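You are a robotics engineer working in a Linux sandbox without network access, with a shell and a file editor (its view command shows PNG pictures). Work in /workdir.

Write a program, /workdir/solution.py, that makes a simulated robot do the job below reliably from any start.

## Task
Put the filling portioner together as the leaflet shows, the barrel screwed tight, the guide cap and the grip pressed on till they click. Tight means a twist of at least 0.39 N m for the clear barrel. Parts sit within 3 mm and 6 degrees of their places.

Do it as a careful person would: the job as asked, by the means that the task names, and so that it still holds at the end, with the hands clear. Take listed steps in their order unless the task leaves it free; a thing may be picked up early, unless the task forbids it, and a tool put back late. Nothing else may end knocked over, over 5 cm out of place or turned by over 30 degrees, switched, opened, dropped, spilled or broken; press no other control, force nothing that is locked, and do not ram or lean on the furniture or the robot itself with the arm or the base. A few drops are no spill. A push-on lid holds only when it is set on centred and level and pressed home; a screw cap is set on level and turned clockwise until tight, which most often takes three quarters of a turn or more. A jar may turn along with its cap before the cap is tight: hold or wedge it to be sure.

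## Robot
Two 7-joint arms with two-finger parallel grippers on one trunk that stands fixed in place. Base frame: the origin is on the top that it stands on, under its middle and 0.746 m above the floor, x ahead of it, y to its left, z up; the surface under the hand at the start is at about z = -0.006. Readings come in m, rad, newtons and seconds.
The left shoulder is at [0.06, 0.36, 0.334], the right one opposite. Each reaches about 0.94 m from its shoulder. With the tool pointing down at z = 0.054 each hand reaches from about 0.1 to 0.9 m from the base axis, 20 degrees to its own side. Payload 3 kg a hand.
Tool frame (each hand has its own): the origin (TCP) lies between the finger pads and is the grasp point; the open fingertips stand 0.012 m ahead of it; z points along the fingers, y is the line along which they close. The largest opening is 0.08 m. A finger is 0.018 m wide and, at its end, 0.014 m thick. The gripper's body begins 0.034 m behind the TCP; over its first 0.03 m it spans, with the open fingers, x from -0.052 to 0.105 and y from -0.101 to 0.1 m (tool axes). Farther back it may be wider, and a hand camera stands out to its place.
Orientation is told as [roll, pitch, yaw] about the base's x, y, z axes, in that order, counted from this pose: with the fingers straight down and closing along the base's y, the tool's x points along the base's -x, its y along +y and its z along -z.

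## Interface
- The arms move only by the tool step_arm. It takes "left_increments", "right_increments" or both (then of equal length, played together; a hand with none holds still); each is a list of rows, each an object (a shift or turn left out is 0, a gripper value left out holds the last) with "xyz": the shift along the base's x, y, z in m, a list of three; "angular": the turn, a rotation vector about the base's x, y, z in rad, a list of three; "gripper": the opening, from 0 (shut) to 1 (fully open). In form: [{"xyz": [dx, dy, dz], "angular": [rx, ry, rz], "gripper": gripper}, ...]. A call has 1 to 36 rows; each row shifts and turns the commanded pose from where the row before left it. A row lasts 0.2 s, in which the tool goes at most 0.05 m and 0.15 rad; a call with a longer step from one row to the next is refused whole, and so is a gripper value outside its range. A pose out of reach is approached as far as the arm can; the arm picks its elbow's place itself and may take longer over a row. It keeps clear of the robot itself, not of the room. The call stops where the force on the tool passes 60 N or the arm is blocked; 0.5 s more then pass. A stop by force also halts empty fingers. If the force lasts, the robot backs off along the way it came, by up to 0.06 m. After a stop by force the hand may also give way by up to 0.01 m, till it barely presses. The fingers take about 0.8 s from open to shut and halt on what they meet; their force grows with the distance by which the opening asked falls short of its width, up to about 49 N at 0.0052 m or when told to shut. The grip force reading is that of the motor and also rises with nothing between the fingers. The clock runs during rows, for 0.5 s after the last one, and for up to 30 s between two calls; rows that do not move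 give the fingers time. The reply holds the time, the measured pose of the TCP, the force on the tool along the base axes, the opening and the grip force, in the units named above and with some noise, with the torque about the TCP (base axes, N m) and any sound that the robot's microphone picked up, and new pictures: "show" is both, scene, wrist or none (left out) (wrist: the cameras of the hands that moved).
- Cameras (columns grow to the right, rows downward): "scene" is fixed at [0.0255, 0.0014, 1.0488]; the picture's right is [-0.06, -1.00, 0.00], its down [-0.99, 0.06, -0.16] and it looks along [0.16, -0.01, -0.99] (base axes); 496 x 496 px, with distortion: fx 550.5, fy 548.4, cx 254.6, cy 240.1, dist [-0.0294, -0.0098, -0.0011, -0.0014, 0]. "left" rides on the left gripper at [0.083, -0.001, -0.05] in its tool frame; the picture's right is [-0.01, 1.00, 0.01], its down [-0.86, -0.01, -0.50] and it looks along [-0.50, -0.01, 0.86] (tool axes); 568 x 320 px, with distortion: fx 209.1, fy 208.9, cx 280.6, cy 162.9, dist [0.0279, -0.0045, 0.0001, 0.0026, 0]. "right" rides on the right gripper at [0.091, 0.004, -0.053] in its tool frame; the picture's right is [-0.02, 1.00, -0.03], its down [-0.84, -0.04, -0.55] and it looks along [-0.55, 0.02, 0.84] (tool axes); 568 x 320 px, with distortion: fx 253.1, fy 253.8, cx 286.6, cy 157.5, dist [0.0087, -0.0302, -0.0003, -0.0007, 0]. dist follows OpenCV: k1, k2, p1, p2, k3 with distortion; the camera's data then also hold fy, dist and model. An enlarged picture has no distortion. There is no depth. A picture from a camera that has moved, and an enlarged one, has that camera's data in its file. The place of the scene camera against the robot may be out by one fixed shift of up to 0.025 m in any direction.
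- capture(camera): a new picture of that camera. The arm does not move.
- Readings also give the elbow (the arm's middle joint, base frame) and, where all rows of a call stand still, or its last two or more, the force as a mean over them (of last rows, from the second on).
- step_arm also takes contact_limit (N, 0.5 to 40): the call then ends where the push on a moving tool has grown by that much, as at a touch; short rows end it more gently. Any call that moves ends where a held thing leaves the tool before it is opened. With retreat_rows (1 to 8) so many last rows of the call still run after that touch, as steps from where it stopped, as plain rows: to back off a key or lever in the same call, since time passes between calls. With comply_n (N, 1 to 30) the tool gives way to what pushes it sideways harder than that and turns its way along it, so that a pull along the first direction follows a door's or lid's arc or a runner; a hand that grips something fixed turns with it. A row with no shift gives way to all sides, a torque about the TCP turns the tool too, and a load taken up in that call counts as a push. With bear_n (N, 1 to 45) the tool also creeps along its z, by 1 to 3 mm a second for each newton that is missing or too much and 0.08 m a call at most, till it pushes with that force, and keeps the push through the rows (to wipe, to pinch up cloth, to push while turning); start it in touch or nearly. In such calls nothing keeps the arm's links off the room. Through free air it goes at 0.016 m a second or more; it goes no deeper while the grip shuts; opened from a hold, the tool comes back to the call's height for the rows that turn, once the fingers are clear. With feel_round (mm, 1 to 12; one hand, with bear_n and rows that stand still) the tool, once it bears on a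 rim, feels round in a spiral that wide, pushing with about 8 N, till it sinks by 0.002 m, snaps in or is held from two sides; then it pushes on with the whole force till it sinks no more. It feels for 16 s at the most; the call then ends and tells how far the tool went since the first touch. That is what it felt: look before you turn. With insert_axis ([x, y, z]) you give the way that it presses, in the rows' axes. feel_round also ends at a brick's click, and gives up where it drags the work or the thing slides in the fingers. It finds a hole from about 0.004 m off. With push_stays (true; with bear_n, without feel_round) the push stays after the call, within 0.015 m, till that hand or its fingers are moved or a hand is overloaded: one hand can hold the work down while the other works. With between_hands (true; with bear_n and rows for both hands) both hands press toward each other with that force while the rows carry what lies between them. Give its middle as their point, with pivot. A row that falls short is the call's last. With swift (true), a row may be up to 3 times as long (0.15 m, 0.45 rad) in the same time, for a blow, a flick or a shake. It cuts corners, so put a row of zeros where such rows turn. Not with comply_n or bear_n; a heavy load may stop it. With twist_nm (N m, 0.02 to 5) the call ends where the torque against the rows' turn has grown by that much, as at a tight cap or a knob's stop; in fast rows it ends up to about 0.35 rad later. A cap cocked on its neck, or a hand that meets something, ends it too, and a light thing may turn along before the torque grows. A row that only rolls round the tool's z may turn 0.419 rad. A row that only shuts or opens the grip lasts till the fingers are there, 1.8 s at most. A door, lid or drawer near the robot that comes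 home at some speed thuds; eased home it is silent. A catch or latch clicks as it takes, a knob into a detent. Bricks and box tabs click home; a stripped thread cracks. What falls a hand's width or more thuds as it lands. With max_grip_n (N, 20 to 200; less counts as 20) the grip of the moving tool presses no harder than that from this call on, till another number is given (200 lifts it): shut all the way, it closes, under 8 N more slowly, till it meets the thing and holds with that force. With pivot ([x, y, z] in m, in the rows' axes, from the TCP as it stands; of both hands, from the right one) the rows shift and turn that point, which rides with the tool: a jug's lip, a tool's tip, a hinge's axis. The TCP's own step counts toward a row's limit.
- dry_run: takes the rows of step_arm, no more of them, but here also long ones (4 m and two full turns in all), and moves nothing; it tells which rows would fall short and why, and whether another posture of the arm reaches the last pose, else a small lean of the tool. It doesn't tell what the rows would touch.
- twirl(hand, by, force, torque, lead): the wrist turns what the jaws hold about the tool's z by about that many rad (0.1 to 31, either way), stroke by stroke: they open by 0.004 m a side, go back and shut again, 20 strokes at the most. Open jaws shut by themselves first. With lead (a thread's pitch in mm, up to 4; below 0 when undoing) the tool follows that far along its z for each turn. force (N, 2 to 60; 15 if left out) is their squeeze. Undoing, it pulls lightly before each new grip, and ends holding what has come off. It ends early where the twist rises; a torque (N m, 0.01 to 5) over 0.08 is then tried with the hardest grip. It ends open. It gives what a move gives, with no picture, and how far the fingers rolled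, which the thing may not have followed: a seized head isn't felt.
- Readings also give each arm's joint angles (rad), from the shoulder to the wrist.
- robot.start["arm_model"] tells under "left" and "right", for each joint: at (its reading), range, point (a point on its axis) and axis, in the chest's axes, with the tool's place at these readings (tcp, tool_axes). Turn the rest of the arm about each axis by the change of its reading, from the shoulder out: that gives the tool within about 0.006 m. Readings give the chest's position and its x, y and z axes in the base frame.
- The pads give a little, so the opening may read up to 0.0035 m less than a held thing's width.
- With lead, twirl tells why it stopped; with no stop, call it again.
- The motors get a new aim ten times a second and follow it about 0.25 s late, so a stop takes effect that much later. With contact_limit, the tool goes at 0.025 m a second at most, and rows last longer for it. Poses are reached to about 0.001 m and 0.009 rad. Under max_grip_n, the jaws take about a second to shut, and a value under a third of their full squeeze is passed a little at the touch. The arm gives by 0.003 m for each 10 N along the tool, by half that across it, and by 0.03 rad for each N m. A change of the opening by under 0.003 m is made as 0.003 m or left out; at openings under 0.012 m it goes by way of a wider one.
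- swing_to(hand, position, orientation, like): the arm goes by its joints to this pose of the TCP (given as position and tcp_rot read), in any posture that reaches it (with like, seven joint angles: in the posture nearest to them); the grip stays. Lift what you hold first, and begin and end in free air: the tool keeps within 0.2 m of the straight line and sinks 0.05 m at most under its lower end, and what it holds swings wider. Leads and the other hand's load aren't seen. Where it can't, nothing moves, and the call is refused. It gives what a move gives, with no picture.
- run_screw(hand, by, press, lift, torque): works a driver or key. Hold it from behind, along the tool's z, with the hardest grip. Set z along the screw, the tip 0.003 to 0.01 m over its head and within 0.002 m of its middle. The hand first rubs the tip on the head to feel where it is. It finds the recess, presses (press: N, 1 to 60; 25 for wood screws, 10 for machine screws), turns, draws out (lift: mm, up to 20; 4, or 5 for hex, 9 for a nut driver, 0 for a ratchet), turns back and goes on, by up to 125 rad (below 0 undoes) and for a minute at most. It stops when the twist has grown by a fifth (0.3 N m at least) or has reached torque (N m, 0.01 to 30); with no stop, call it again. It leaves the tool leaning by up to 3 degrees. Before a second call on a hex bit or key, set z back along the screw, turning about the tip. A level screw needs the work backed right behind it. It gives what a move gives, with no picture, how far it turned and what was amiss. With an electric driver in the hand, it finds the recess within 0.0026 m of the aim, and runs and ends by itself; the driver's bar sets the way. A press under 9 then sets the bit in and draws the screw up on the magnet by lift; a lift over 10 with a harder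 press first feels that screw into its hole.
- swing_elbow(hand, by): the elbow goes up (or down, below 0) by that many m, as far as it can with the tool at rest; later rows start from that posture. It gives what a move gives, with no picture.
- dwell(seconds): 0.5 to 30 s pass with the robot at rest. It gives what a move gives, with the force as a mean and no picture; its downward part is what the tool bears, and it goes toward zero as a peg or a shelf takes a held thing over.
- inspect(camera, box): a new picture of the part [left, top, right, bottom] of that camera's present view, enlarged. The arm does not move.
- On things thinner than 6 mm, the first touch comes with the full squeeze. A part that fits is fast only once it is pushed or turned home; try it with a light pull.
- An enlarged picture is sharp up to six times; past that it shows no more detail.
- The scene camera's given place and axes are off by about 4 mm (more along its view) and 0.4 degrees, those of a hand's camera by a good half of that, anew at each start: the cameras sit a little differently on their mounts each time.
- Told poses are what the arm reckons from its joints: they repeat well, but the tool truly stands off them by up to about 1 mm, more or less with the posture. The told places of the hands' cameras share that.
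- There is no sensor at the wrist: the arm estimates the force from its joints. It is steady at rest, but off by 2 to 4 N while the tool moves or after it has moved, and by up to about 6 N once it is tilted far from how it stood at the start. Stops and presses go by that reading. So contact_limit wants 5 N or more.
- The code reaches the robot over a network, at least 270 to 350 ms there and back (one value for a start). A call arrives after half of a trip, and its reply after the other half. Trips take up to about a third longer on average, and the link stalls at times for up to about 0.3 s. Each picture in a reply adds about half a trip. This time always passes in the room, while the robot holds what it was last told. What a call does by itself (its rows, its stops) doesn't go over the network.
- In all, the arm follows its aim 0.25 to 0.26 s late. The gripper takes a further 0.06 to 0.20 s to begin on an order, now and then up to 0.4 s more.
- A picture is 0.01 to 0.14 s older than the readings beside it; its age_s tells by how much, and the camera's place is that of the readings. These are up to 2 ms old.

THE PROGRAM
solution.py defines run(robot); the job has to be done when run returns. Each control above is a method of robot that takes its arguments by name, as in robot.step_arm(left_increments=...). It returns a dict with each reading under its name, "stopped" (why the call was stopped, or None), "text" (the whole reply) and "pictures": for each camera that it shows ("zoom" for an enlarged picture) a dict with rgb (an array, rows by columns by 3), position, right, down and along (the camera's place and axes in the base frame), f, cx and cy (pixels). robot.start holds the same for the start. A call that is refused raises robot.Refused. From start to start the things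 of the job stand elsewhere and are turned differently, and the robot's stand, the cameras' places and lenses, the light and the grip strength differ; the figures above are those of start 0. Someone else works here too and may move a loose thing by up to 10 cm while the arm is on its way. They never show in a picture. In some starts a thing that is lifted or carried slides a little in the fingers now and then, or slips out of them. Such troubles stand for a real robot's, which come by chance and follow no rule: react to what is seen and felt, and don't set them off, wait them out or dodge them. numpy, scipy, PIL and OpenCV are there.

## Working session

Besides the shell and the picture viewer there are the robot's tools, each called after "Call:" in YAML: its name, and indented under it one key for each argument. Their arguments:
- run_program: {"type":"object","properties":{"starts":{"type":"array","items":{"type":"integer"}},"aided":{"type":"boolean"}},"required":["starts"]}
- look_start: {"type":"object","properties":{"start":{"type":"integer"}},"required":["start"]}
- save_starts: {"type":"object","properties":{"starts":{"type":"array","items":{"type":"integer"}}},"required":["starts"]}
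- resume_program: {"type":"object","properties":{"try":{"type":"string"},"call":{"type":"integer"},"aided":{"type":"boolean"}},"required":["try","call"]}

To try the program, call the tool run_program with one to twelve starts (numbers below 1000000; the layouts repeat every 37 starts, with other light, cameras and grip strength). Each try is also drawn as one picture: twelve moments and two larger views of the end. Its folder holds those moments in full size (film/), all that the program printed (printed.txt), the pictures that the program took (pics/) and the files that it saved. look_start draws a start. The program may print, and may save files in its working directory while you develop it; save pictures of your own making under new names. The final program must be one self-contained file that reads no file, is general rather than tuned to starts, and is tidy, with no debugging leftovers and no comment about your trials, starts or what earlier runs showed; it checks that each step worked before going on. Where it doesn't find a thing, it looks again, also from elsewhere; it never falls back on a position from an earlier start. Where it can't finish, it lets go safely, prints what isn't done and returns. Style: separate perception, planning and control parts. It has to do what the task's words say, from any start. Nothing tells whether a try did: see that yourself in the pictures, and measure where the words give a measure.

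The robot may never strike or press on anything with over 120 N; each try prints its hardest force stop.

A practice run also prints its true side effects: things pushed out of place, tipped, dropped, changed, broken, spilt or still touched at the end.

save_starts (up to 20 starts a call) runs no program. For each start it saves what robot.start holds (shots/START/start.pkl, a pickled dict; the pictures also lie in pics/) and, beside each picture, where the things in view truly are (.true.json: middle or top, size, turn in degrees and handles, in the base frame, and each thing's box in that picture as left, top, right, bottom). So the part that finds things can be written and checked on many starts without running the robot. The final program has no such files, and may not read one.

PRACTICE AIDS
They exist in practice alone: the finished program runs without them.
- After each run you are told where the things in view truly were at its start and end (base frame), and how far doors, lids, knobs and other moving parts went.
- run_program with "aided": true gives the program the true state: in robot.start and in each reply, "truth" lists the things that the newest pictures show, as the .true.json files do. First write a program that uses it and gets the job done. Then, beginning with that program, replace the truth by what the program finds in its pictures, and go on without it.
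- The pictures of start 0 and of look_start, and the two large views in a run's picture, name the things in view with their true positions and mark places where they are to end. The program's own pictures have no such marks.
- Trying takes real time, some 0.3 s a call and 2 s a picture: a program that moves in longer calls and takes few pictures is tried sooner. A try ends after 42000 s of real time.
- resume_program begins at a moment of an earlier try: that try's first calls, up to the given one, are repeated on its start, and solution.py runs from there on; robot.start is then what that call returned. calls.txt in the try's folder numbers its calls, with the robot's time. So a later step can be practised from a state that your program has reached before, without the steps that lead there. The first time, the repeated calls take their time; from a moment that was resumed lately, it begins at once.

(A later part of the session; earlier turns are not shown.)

View /workdir/tmp/a.png

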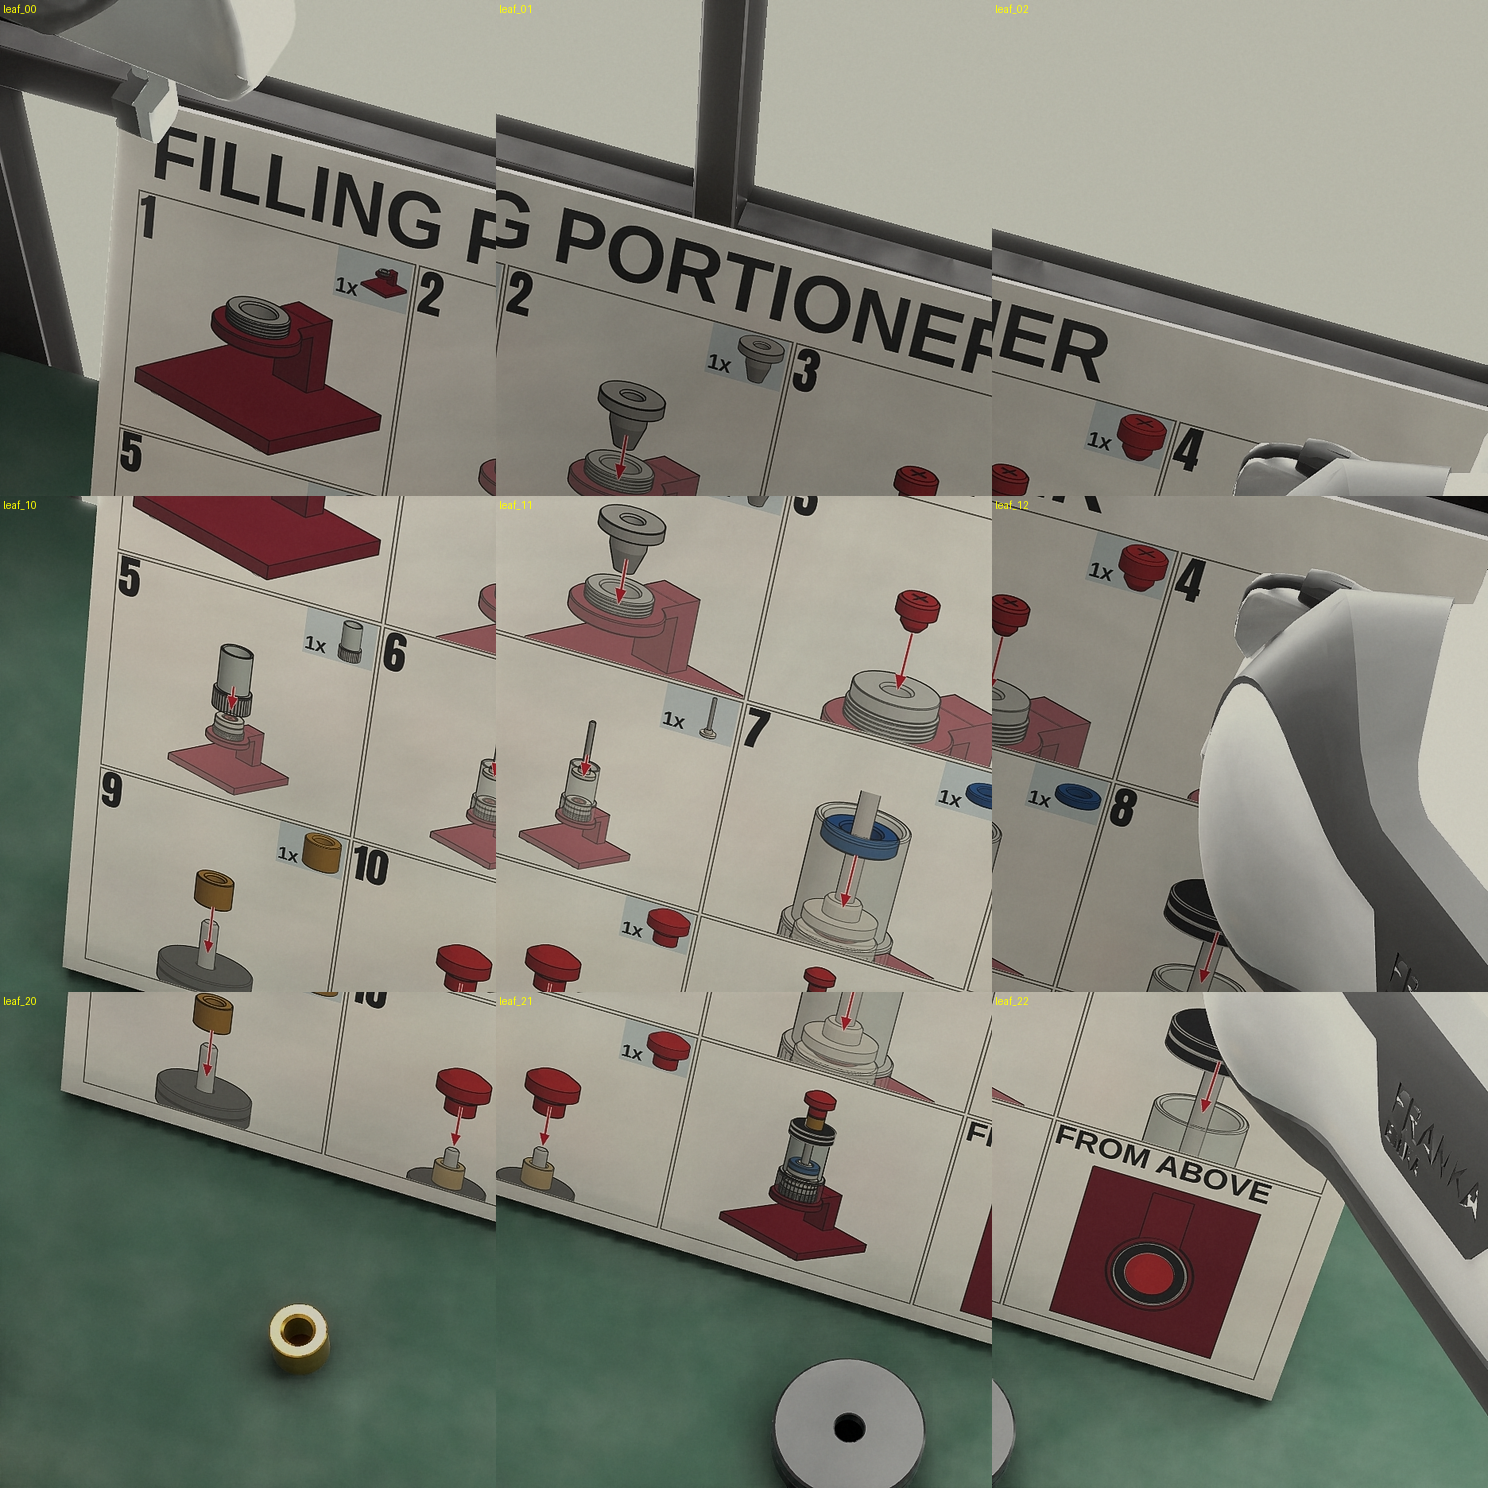

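View /workdir/tmp/b.png

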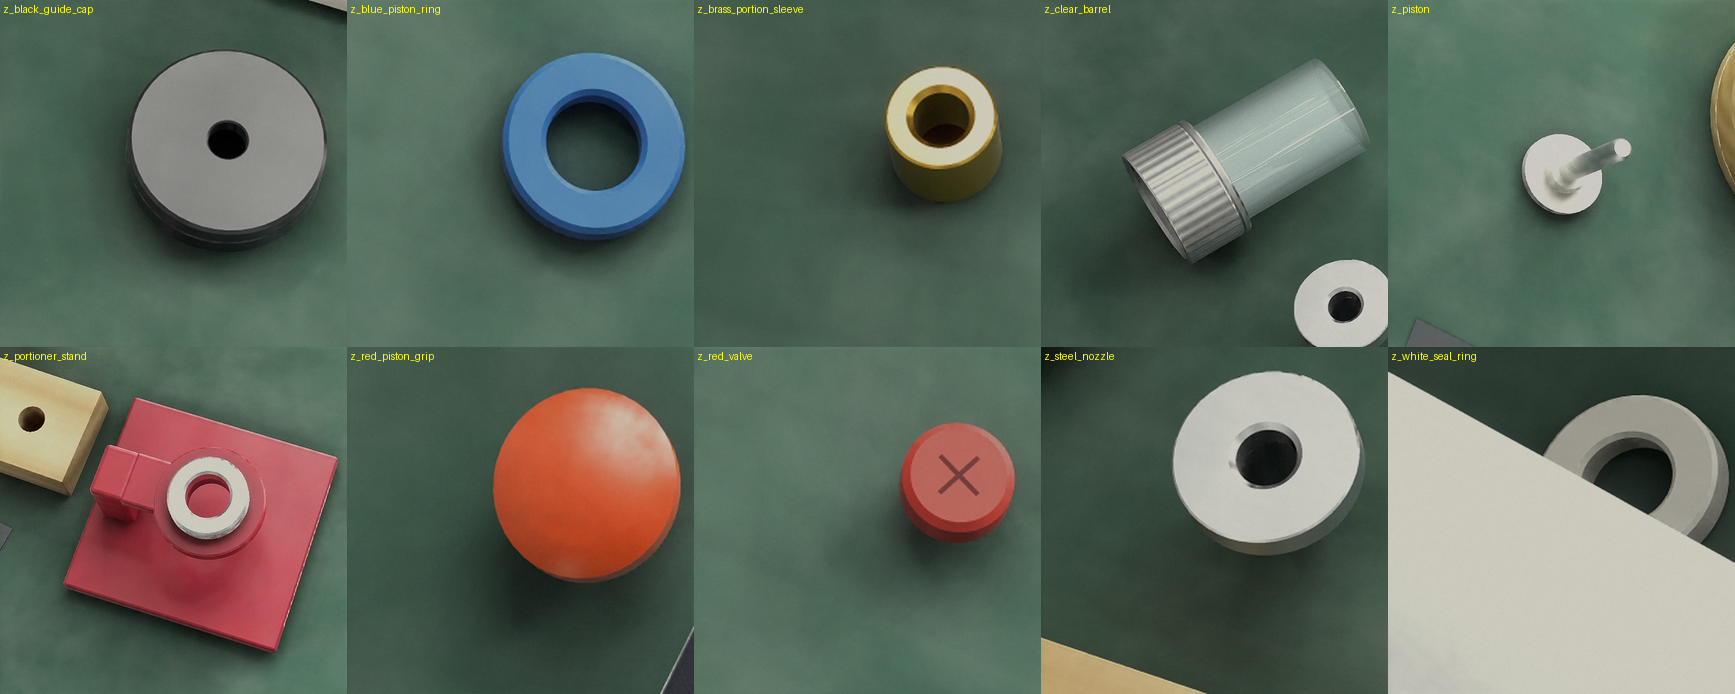

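View /workdir/tmp/m1.png

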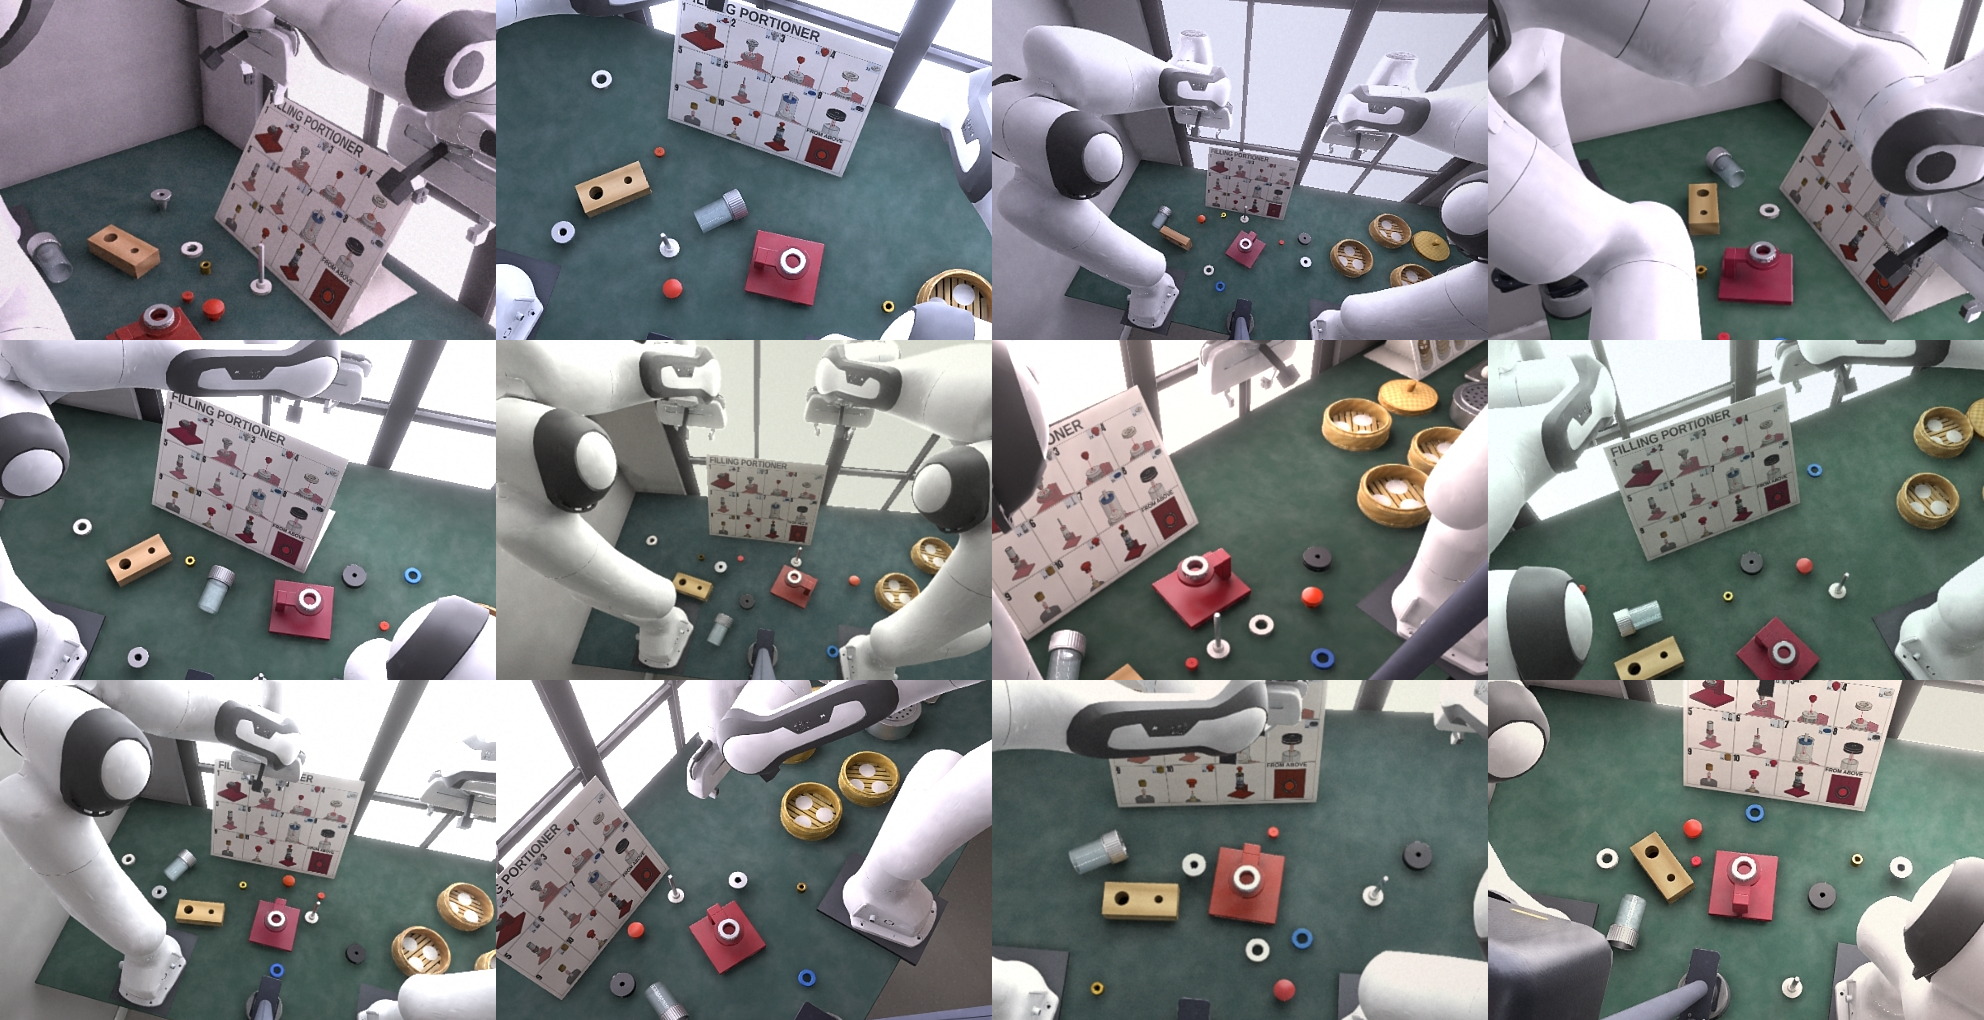

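View /workdir/tmp/m2.png

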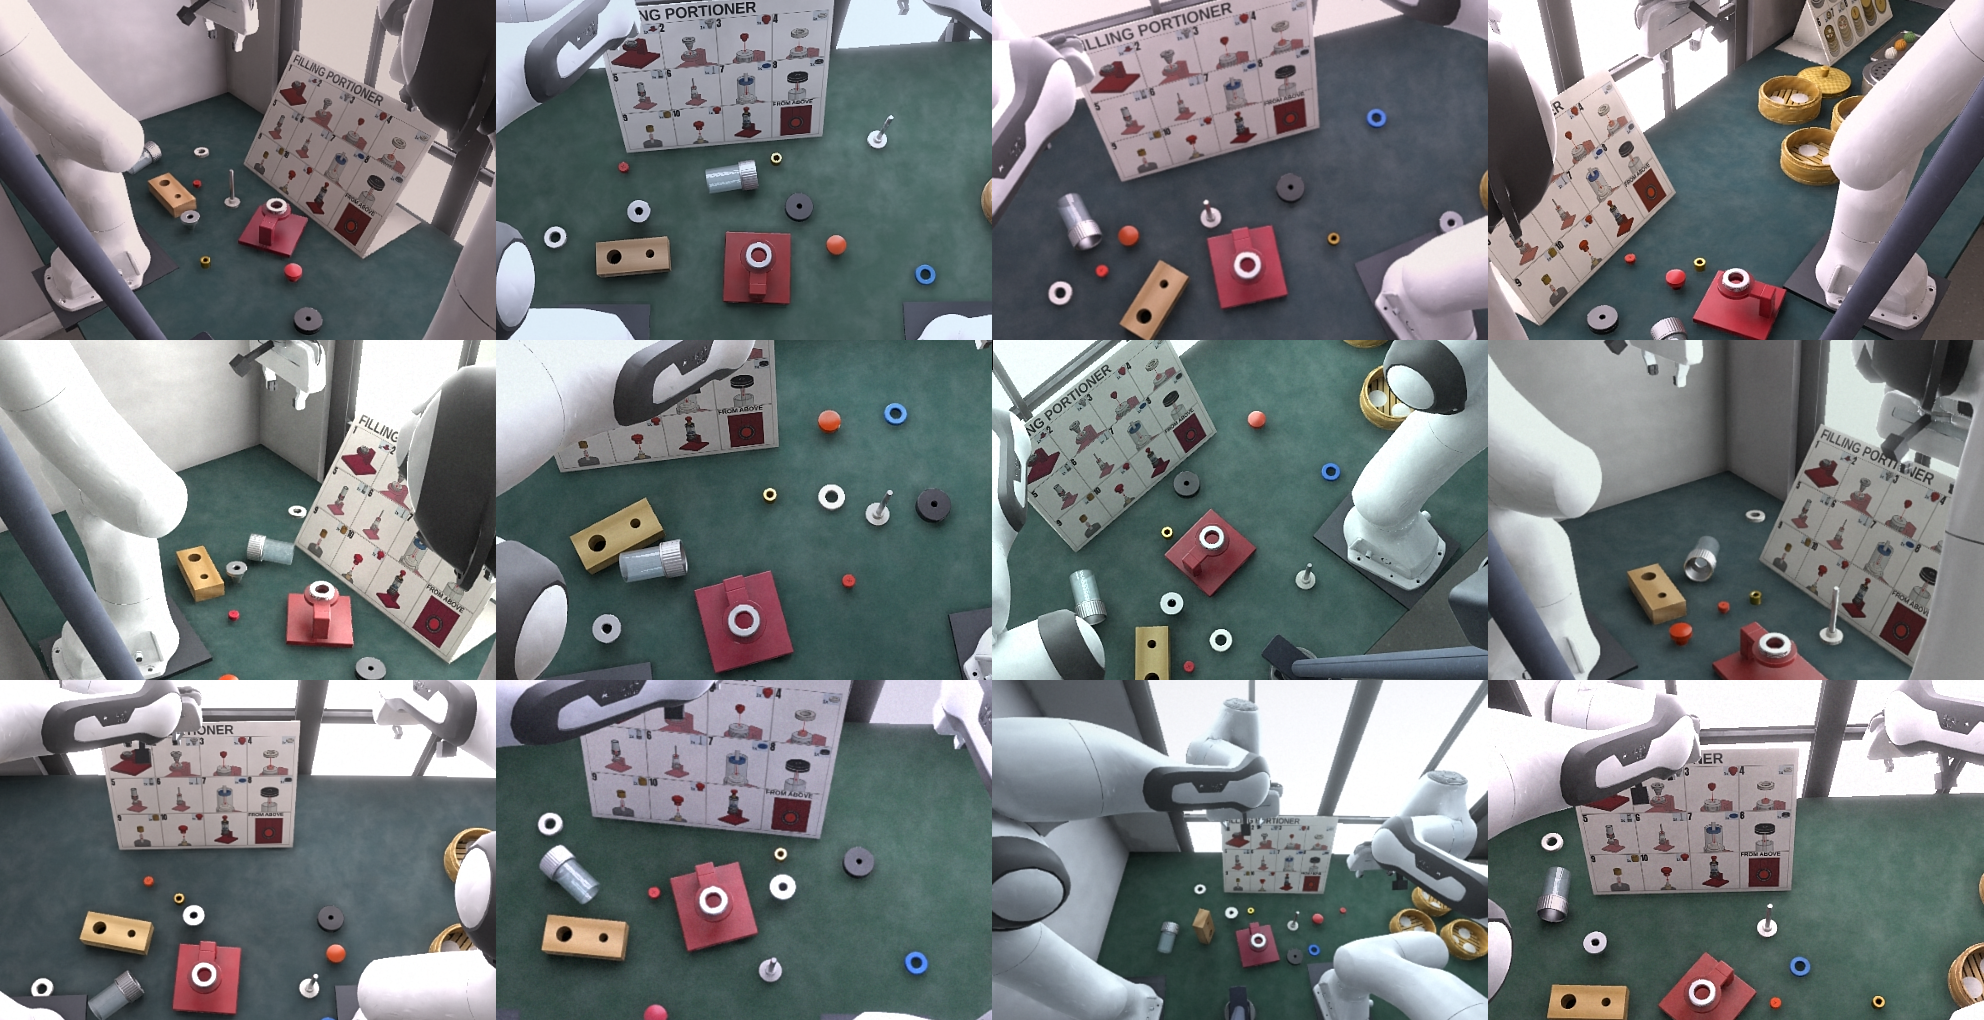

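```bash
cd /workdir && python3 - <<'E'
import json,pickle
import numpy as np
names=['portioner stand','steel nozzle','red valve','white seal ring','clear barrel','piston','blue piston ring','black guide cap','brass portion sleeve','red piston grip','drying block','portioner leaflet']
print('s  scale z0   '+' '.join(f'{n.split()[-1][:9]:>9}' for n in names))
for s in range(38):
    seen={}
    for c in ['scene','left','right']:
        for t in json.load(open(f'/workdir/shots/{s}/pics/000_{c}.true.json'))['things']:
            seen.setdefault(t['name'],t)
    st=seen['portioner stand']
    print(f"{s:2d} {st['size'][1]/0.14:.2f} {st['foot_top_z'][0]*1000:3.0f} "+' '.join((f"{seen[n]['centre'][0]*100:4.0f},{seen[n]['centre'][1]*100:4.0f}" if n in seen else '        -') for n in names), int(seen['clear barrel']['yaw']))
for s in range(0,38,4):
    d=pickle.load(open(f'shots/{s}/start.pkl','rb'))
    P=d['pictures']
    print(s,d['left_position'],d['right_position'],P['scene']['position'],P['scene']['f'],P['left']['f'],P['right']['f'],P['left']['rgb'].shape,d['arm_model']['left']['point'][0],d['chest position'],np.round(P['left']['position']-d['left_position'],3),np.round(P['right']['position']-d['right_position'],3),P['left']['along'],P['right']['along'])
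E
```

```text
s  scale z0       stand    nozzle     valve      ring    barrel    piston      ring       cap    sleeve      grip     block   leaflet
 0 0.95  -6   35,  -5   24, -36   23,   8   43,  28   16,  14   12,   1   12, -16   30, -21   18, -27   34,  34   33,  18   58,   5 -98
 1 0.96  -1   29,  10   36, -21   38, -15   26,  49   41,  24   44,  11   20,  -4   46, -21   32,  -7   28,  43         -   59,  10 -32
 2 1.06  -7   32,  14   35, -15   35,  28   31,  51   44,  20   34,  -2   44, -21   26,  -6   24, -20   21,  23   28,  34   63,  14 -79
 3 1.07  -9   14,  -3   46, -24   42,  -8   37,  -3   34,  29   28,  -2   23, -26   32, -11   33,  18   14,  16         -   56,   5 -94
 4 0.99   0   34,  -8   29, -26   34,  16   39,  48   28,  42   45, -19    8,   8   23,  16   46, -28   37,  33         -   59,  10 -14
 5 1.02  -3   21,   1   33,  39   20, -26   41,  -9   44,  21   28, -18   12, -14   20, -17   17,  19   39, -20         -   61,   3 2
 6 0.96  -7   33,  50   46,  46   46,  38   52,  95   47,  56   49,  35   10,  48   38,  29   29,  21   20,  60   35,  74         - 82
 7 1.07   0   22,  14   32,  33   33,  -3   16,  51   37,  42   26, -31   26,  -7   43,   1   39,  20    7,   7         -   58,  13 -27
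 8 1.07  -6   26,  -9         -         -   29,  37   34,  22   25, -36    6, -51   40,  -4   27, -28         -         -   59,   2 -7
 9 0.94  -3   33,  -3   31, -23   25, -17   43,  26   22,  13   44, -21   19, -44   45,  -5   46,  10         -         -   63,   9 151
10 0.99  -4   33,   4   36,  22   46,  20   13,  21   40,  42   16, -16   12,  -7   57,  -8   14,  12   32, -13         -   61,  19 -110
11 0.94  -4   18, -18   30,  10   47,  17   45,  26   27,  36   27,   2   39,  -2   40, -19   37, -11   33, -23   29,  21   63,  -0 167
12 0.98  -9   26, -10   42,  29   35,  -1   42,  11   16,  20   48,  -5   50, -36         -   41,   5   37,  -7   29,  17   61,  -1 -84
13 1.01  -1   28, -18   22,  27   45,  14   58,  32   35,  -3   25,   6   -5, -14    8, -12   25, -41   17,   2         -   61,  -6 131
14 1.00  -1   31,   4   30, -22         -   18,  17   38,  46   47,   7   12,  11   42, -22   46,  17   41,  27         -   59,   8 168
15 1.00  -2   34, -12   44, -44   21, -23   47,   5   44,  22         -   30, -29   31, -35   24,  -6         -   33,  11   62, -11 -84
16 0.96  -6   29, -16    8,  15   30, -34   36,  40   28,   4   10, -11   44, -39   40, -26   34,  12         -         -   51,   4 173
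17 1.04  -2   28,  -8   31,  21   37,  14   40,  54    7,  16   39,  -8    6, -24   19,   9   35,  30   34, -31         -   58,   8 164
18 0.99   0   38,  -7         -   26,   5   24, -10   40,  21   26,  -1   12, -13   28, -29   12,   8   22, -20   29,  20   60,   2 139
19 0.97  -3   16,  -2   16,  22   48,  33    0,  14   36,  23   24, -22   57, -32   39,  -6   33,   2   33, -17         -   59,  -4 -89
20 1.06  -1   26,   3   25,  43   41,  -9   36,  62   38,  41   32,  -7   12,  -1   24, -23   37,  18   43,   3   23,  28   58,  11 156
21 0.97  -9   30,  -9   35, -21   40,  23    9,   7   32,  12   46, -11    9, -10   43,  13   22, -29   48,   2   33,  30   62,   3 -21
22 1.01  -8   32,  -7   34,   3   44, -12   19, -10   36,  23   32, -32   22, -19   41, -41    9,  19   11, -16   27,  13   59,   1 116
23 1.06  -8   25,  -4   34, -37   29,   7   26,  27   12,  18    5, -18   43,  -4   26, -21   35, -28   36,   9         -   57,  -7 -3
24 0.96  -2   39,  22   25,  35   35,  48   45,  60   28,  65   38,  36    0,  -8   27,  -2   21,  23   33,   8   27,  47   60,  25 -168
25 1.05  -3   23,   4   35,  28   45,  33   30,  47   42,   9   52, -23   21, -31   36,  -5   47,  -1   28, -12   25,  30   61,  12 98
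26 1.06  -3   24,  -5   16, -47   34,  23   33,  32   45,  24   36,  -2   44, -44   36, -20   22, -24   39,  15   24,  14   59, -11 8
27 0.97  -9   20, -18         -   44, -15   53,  26   23,  -2   14,  10    8,   6   38,  -1   32, -22   33, -16   29,  17   58, -15 148
28 0.94  -9   38,  25   30,  43   24,  34   54,  58   40,  46   16,  -4         -   38,  10   42,  -6   15,  18   24,  48   59,  28 -41
29 1.06  -7   20,   9   22,  32   24, -10   40, -10   32,  23   36, -17   55, -25   36, -28   42,   1   54, -12   38,  29   61,  18 88
30 1.04  -9   30,  -9   29,   5   18,  13   16,   4   44,  15   11, -17   22, -41   45, -18   40,  -6   43, -40         -   60, -13 -33
31 0.98  -6   31,  11         -   36,  30   62,  54   41,  44   46,  13   16,  13   15,   0   42,  29   25,  27   28,  40   60,  18 44
32 1.02  -9   18,   1   32,   3   41,  14   17,  36   15,  20   16, -21    7, -24   31, -27   37,   7   22, -27   29,  20   59,   0 125
33 0.99   0   35,  -7   38, -19   37,   4   50,  24   39,  18   23, -17   25, -43   43, -34   44, -19   15,   2         -   60,  -6 -132
34 1.08  -4   24,  -8   38,   1   37, -45   52,  14   29,  26   32, -23   21, -30   19, -22   40,  -7   33, -33   30,  11   58, -19 167
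35 1.02  -8   27,   7   40,  28   24,  -6   67,  36   53,  35   40,  -7   31, -12   12, -12   21, -26   11, -21   29,  30   60,   6 -9
36 0.94  -4   27,  12   43,  42   39,  27   45,  -3   35,  -3   32, -23    5,  -9   45, -17   25, -32   15, -12         -   62,   6 10
37 0.95  -6   35,  -5   24, -36   23,   8   43,  28   16,  14   12,   1   12, -16   30, -21   18, -27   34,  34   33,  18   58,   5 -98
0 [0.5692, 0.0559, 0.3562] [0.4951, -0.3434, 0.3183] [0.0255 0.0014 1.0488] 550.5 209.1 253.1 (320, 568, 3) [0.06, 0.36, 0.0] [0.0001, -0.0, 0.334] [-0.083 -0.002  0.05 ] [-0.092  0.003  0.055] [ 0.5035 -0.0082 -0.864 ] [ 0.5478  0.0169 -0.8364]
4 [0.6841, 0.1405, 0.331] [0.5695, -0.291, 0.3625] [ 0.1644 -0.6957  0.545 ] 436.3 227.0 196.7 (320, 568, 3) [0.06, 0.36, 0.0] [-0.0002, -0.0, 0.3341] [-0.095 -0.004  0.054] [-0.086  0.002  0.051] [ 0.5133  0.0029 -0.8583] [ 0.5892 -0.0321 -0.8074]
8 [0.5257, -0.0522, 0.3142] [0.4063, -0.3567, 0.3013] [ 0.0359 -0.9589  0.4763] 529.8 197.1 229.4 (320, 568, 3) [0.06, 0.36, 0.0] [-0.0001, 0.0001, 0.334] [-0.089 -0.003  0.051] [-0.084 -0.002  0.054] [ 0.6251 -0.0322 -0.7799] [ 0.6145  0.0581 -0.7868]
12 [0.5591, 0.0814, 0.3179] [0.5519, -0.3536, 0.3218] [ 0.0701 -0.7088  0.7113] 564.9 225.7 230.8 (320, 568, 3) [0.06, 0.36, 0.0] [-0.0, -0.0, 0.3338] [-0.092 -0.006  0.053] [-0.084 -0.005  0.051] [ 0.6038 -0.0041 -0.7971] [ 0.491  -0.0144 -0.871 ]
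16 [0.5563, -0.0629, 0.3445] [0.4262, -0.5364, 0.3576] [-0.1406 -0.1509  1.0897] 511.5 212.2 207.6 (320, 568, 3) [0.06, 0.36, 0.0] [-0.0, -0.0, 0.3341] [-0.088 -0.003  0.053] [-0.091  0.001  0.052] [ 0.5962  0.0539 -0.8011] [ 0.5729  0.0033 -0.8196]
20 [0.5856, 0.1683, 0.2669] [0.604, -0.3488, 0.2788] [-0.0919  0.0202  0.8666] 283.1 237.7 201.2 (320, 568, 3) [0.06, 0.36, 0.0] [0.0, -0.0001, 0.3342] [-0.093 -0.006  0.053] [-0.091 -0.005  0.05 ] [ 0.5095 -0.0484 -0.8591] [ 0.5179  0.0044 -0.8554]
24 [0.4618, 0.4873, 0.3542] [0.5635, 0.0049, 0.338] [-0.1231 -0.3636  0.7232] 447.4 188.2 199.5 (320, 568, 3) [0.06, 0.36, 0.0] [0.0001, 0.0002, 0.334] [-0.089 -0.006  0.049] [-0.093 -0.006  0.054] [ 0.6249  0.0566 -0.7788] [ 0.5802  0.0298 -0.8139]
28 [0.4437, 0.5047, 0.3348] [0.483, 0.0455, 0.2533] [-0.1194 -0.3979  0.7897] 602.7 182.0 207.1 (320, 568, 3) [0.06, 0.36, 0.0] [-0.0001, 0.0001, 0.3342] [-0.085  0.002  0.048] [-0.09  -0.006  0.055] [ 0.5114  0.0094 -0.8593] [ 0.5934  0.0445 -0.8037]
32 [0.5874, 0.0903, 0.267] [0.5351, -0.403, 0.3277] [-0.0885 -0.0507  1.0529] 508.7 210.3 232.3 (320, 568, 3) [0.06, 0.36, 0.0] [-0.0, -0.0001, 0.3341] [-0.091  0.002  0.049] [-0.089 -0.001  0.051] [ 0.5394 -0.0287 -0.8416] [ 0.6098 -0.0091 -0.7925]
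36 [0.6331, 0.2457, 0.3316] [0.5925, -0.3647, 0.2928] [ 0.0319 -0.1182  1.0554] 491.3 201.4 218.1 (320, 568, 3) [0.06, 0.36, 0.0] [0.0001, 0.0001, 0.3339] [-0.086  0.005  0.054] [-0.087 -0.001  0.051] [ 0.4985  0.0354 -0.8662] [ 0.5579  0.0653 -0.8274]
```

```bash
mkdir -p /workdir/dev && cd /workdir && cat > dev/base.py <<'E'
import numpy as np, pickle
from scipy.spatial.transform import Rotation as Rot
from PIL import Image
R0=np.diag([-1.,1,-1])
def rz(a): return Rot.from_rotvec([0,0,a]).as_matrix()
def ry(a): return Rot.from_rotvec([0,a,0]).as_matrix()
def toolR(yaw,tilt=0): return rz(yaw)@ry(tilt)@R0
LOG=open('log.txt','w')
def log(*a): print(*a,file=LOG,flush=True)
np.set_printoptions(precision=4,suppress=True,linewidth=200)
class Bot:
    def __init__(s,robot):
        s.r=robot; s.last=robot.start; s.truth={}; s.pics=[]; s.upd(robot.start)
    def upd(s,r):
        if 'left_position' in r or 'right_position' in r: s.last={**s.last,**r}
        for t in r.get('truth') or []: s.truth[t['name']]=t
        return r
    def pos(s,h): return np.array(s.last[h+'_position'])
    def R(s,h): return Rot.from_euler('xyz',s.last[h+'_tcp_rot']).as_matrix()@R0
    def q(s,h): return np.array(s.last[h+'_joint angles'])
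    def show(s,h,tag=''):
        L=s.last
        extra=[l for l in L['text'].split('\n') if not l.startswith(('left_','right_','chest','t:'))]
        log(tag,'t',L['t'],s.pos(h),L[h+'_tcp_rot'],'F',L[h+'_ft_force'],'T',L[h+'_torque'],'gap',L[h+'_finger_gap'],L[h+'_gripper_force'],'q',L[h+'_joint angles'],L['stopped'],extra)
    def rows(s,h,rows,**k):
        r=s.upd(s.r.step_arm(**{h+'_increments':rows},**k)); s.show(h,'rows%d'%len(rows)); return r
    def move(s,h,p,R=None,step=0.04,**k):
        d=np.array(p)-s.pos(h)
        w=np.zeros(3) if R is None else Rot.from_matrix(R@s.R(h).T).as_rotvec()
        n=int(max(1,np.ceil(np.linalg.norm(d)/step),np.ceil(np.linalg.norm(w)/0.14)))
        n=min(n,36)
        return s.rows(h,[{'xyz':(d/n).tolist(),'angular':(w/n).tolist()}]*n,**k)
    def grip(s,h,w,**k): return s.rows(h,[{'gripper':float(np.clip(w/0.08,0,1))}],**k)
    def swing(s,h,p,R,like=None):
        k={} if like is None else {'like':[float(x) for x in like]}
        r=s.upd(s.r.swing_to(hand=h,position=[float(x) for x in p],orientation=Rot.from_matrix(R@R0).as_euler('xyz').tolist(),**k)); s.show(h,'swing'); return r
    def cap(s,c,name=None):
        p=s.upd(s.r.capture(camera=c))['pictures'][c]; s.keep(p,c,name); return p
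    def keep(s,p,c,name):
        if name:
            Image.fromarray(p['rgb']).save(name+'.png')
            p=dict(p)
            if c!='scene': p['tcp']=s.pos(c); p['R']=s.R(c); p['gap']=s.last[c+'_finger_gap']
            p['truth']=dict(s.truth); p['cam']=c
            pickle.dump(p,open(name+'.pkl','wb'))
    def zoom(s,c,p,X,rad,name=None):
        d=np.array(X)-p['position']; z=d@p['along']
        u=p['cx']+p['f']*(d@p['right'])/z; v=p['cy']+p['f']*(d@p['down'])/z
        H,W=p['rgb'].shape[:2]
        hh=min(max(rad*p['f']/z*np.linalg.norm(d)/z,H/12),H/2); hw=hh*W/H
        u=np.clip(u,hw,W-hw); v=np.clip(v,hh,H-hh)
        z=s.upd(s.r.inspect(camera=c,box=[int(u-hw),int(v-hh),int(u+hw),int(v+hh)]))['pictures']['zoom']; s.keep(z,c,name); return z
E
cat > dev/e1.py <<'E'
def run(robot):
    b=Bot(robot)
    b.cap('left','l0')
    for h in ['left','right']: b.show(h)
    b.move('right',[0.45,-0.4,0.35],toolR(0))
    def tour(h,names):
        for n,yaw in names:
            t=b.truth[n]; c=np.array(t['centre']); tag=n.split()[-1]+n[0]
            f=np.array([np.cos(yaw),np.sin(yaw),0])
            b.move(h,[c[0],c[1],0.25],toolR(yaw))
            b.move(h,[c[0]+0.05*f[0],c[1]+0.05*f[1],max(0.13,t['foot_top_z'][1]+0.1)],toolR(yaw))
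            p=b.cap(h,f'{tag}_a'); b.zoom(h,p,c,max(t['size'])*0.65,f'{tag}_az')
            b.move(h,[c[0]-0.12*f[0],c[1]-0.12*f[1],0.14],toolR(yaw,-0.3))
            p=b.cap(h,f'{tag}_b'); b.zoom(h,p,c,max(t['size'])*0.65,f'{tag}_bz')
            b.move(h,b.pos(h)*[1,1,0]+[0,0,0.25],toolR(yaw))
    tour('left',[('red piston grip',-1.2),('clear barrel',1.2),('brass portion sleeve',-1.2),('white seal ring',2.0)])
    b.move('left',[0.4,0.4,0.35],toolR(0.5))
    tour('right',[('steel nozzle',-1.2),('black guide cap',-1.2),('piston',1.2),('portioner stand',1.2)])
E
cat dev/base.py dev/e1.py > solution.py
```

```text
(no output)
```

Call:
run_program:
  starts: [14]
  aided: true

```text
start 14: the program ran to its end; ended at 99 s after 67 calls; force stops 0; side effects: pressed on wallx- with the arm or base; picture: runs/005_start14/film.png
truly, at the start (base frame, m): portioner stand middle [0.311, 0.036, 0.041], turned -111.0 degrees; steel nozzle middle [0.296, -0.223, 0.018], turned 166.0 degrees; white seal ring middle [0.181, 0.171, 0.004], turned -129.0 degrees; piston middle [0.469, 0.071, 0.053], turned -23.0 degrees; blue piston ring middle [0.123, 0.107, 0.004], turned -54.0 degrees; brass portion sleeve middle [0.463, 0.173, 0.008], turned -50.0 degrees; clear barrel middle [0.376, 0.456, 0.027], turned 168.0 degrees; black guide cap middle [0.422, -0.219, 0.007], turned 34.0 degrees; red piston grip middle [0.413, 0.27, 0.015], turned 105.0 degrees; portioner leaflet middle [0.594, 0.082, 0.123], turned -90.0 degrees; small bamboo basket middle [0.365, -0.421, 0.024], turned -90.0 degrees
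truly, at the end (base frame, m): portioner stand middle [0.311, 0.036, 0.041], turned -111.0 degrees; steel nozzle middle [0.296, -0.223, 0.018], turned 166.0 degrees; red valve middle [0.377, -0.117, 0.008], turned -159.0 degrees; white seal ring middle [0.181, 0.171, 0.004], turned -129.0 degrees; piston middle [0.469, 0.071, 0.053], turned -23.0 degrees; blue piston ring middle [0.123, 0.107, 0.004], turned -54.0 degrees; brass portion sleeve middle [0.463, 0.173, 0.008], turned -50.0 degrees; clear barrel middle [0.376, 0.456, 0.027], turned 168.0 degrees; black guide cap middle [0.422, -0.219, 0.007], turned 34.0 degrees; red piston grip middle [0.413, 0.27, 0.015], turned 105.0 degrees; drying block middle [0.285, 0.349, 0.031], turned -106.0 degrees; portioner leaflet middle [0.594, 0.082, 0.123], turned -90.0 degrees; small bamboo basket middle [0.365, -0.421, 0.024], turned -90.0 degrees
```

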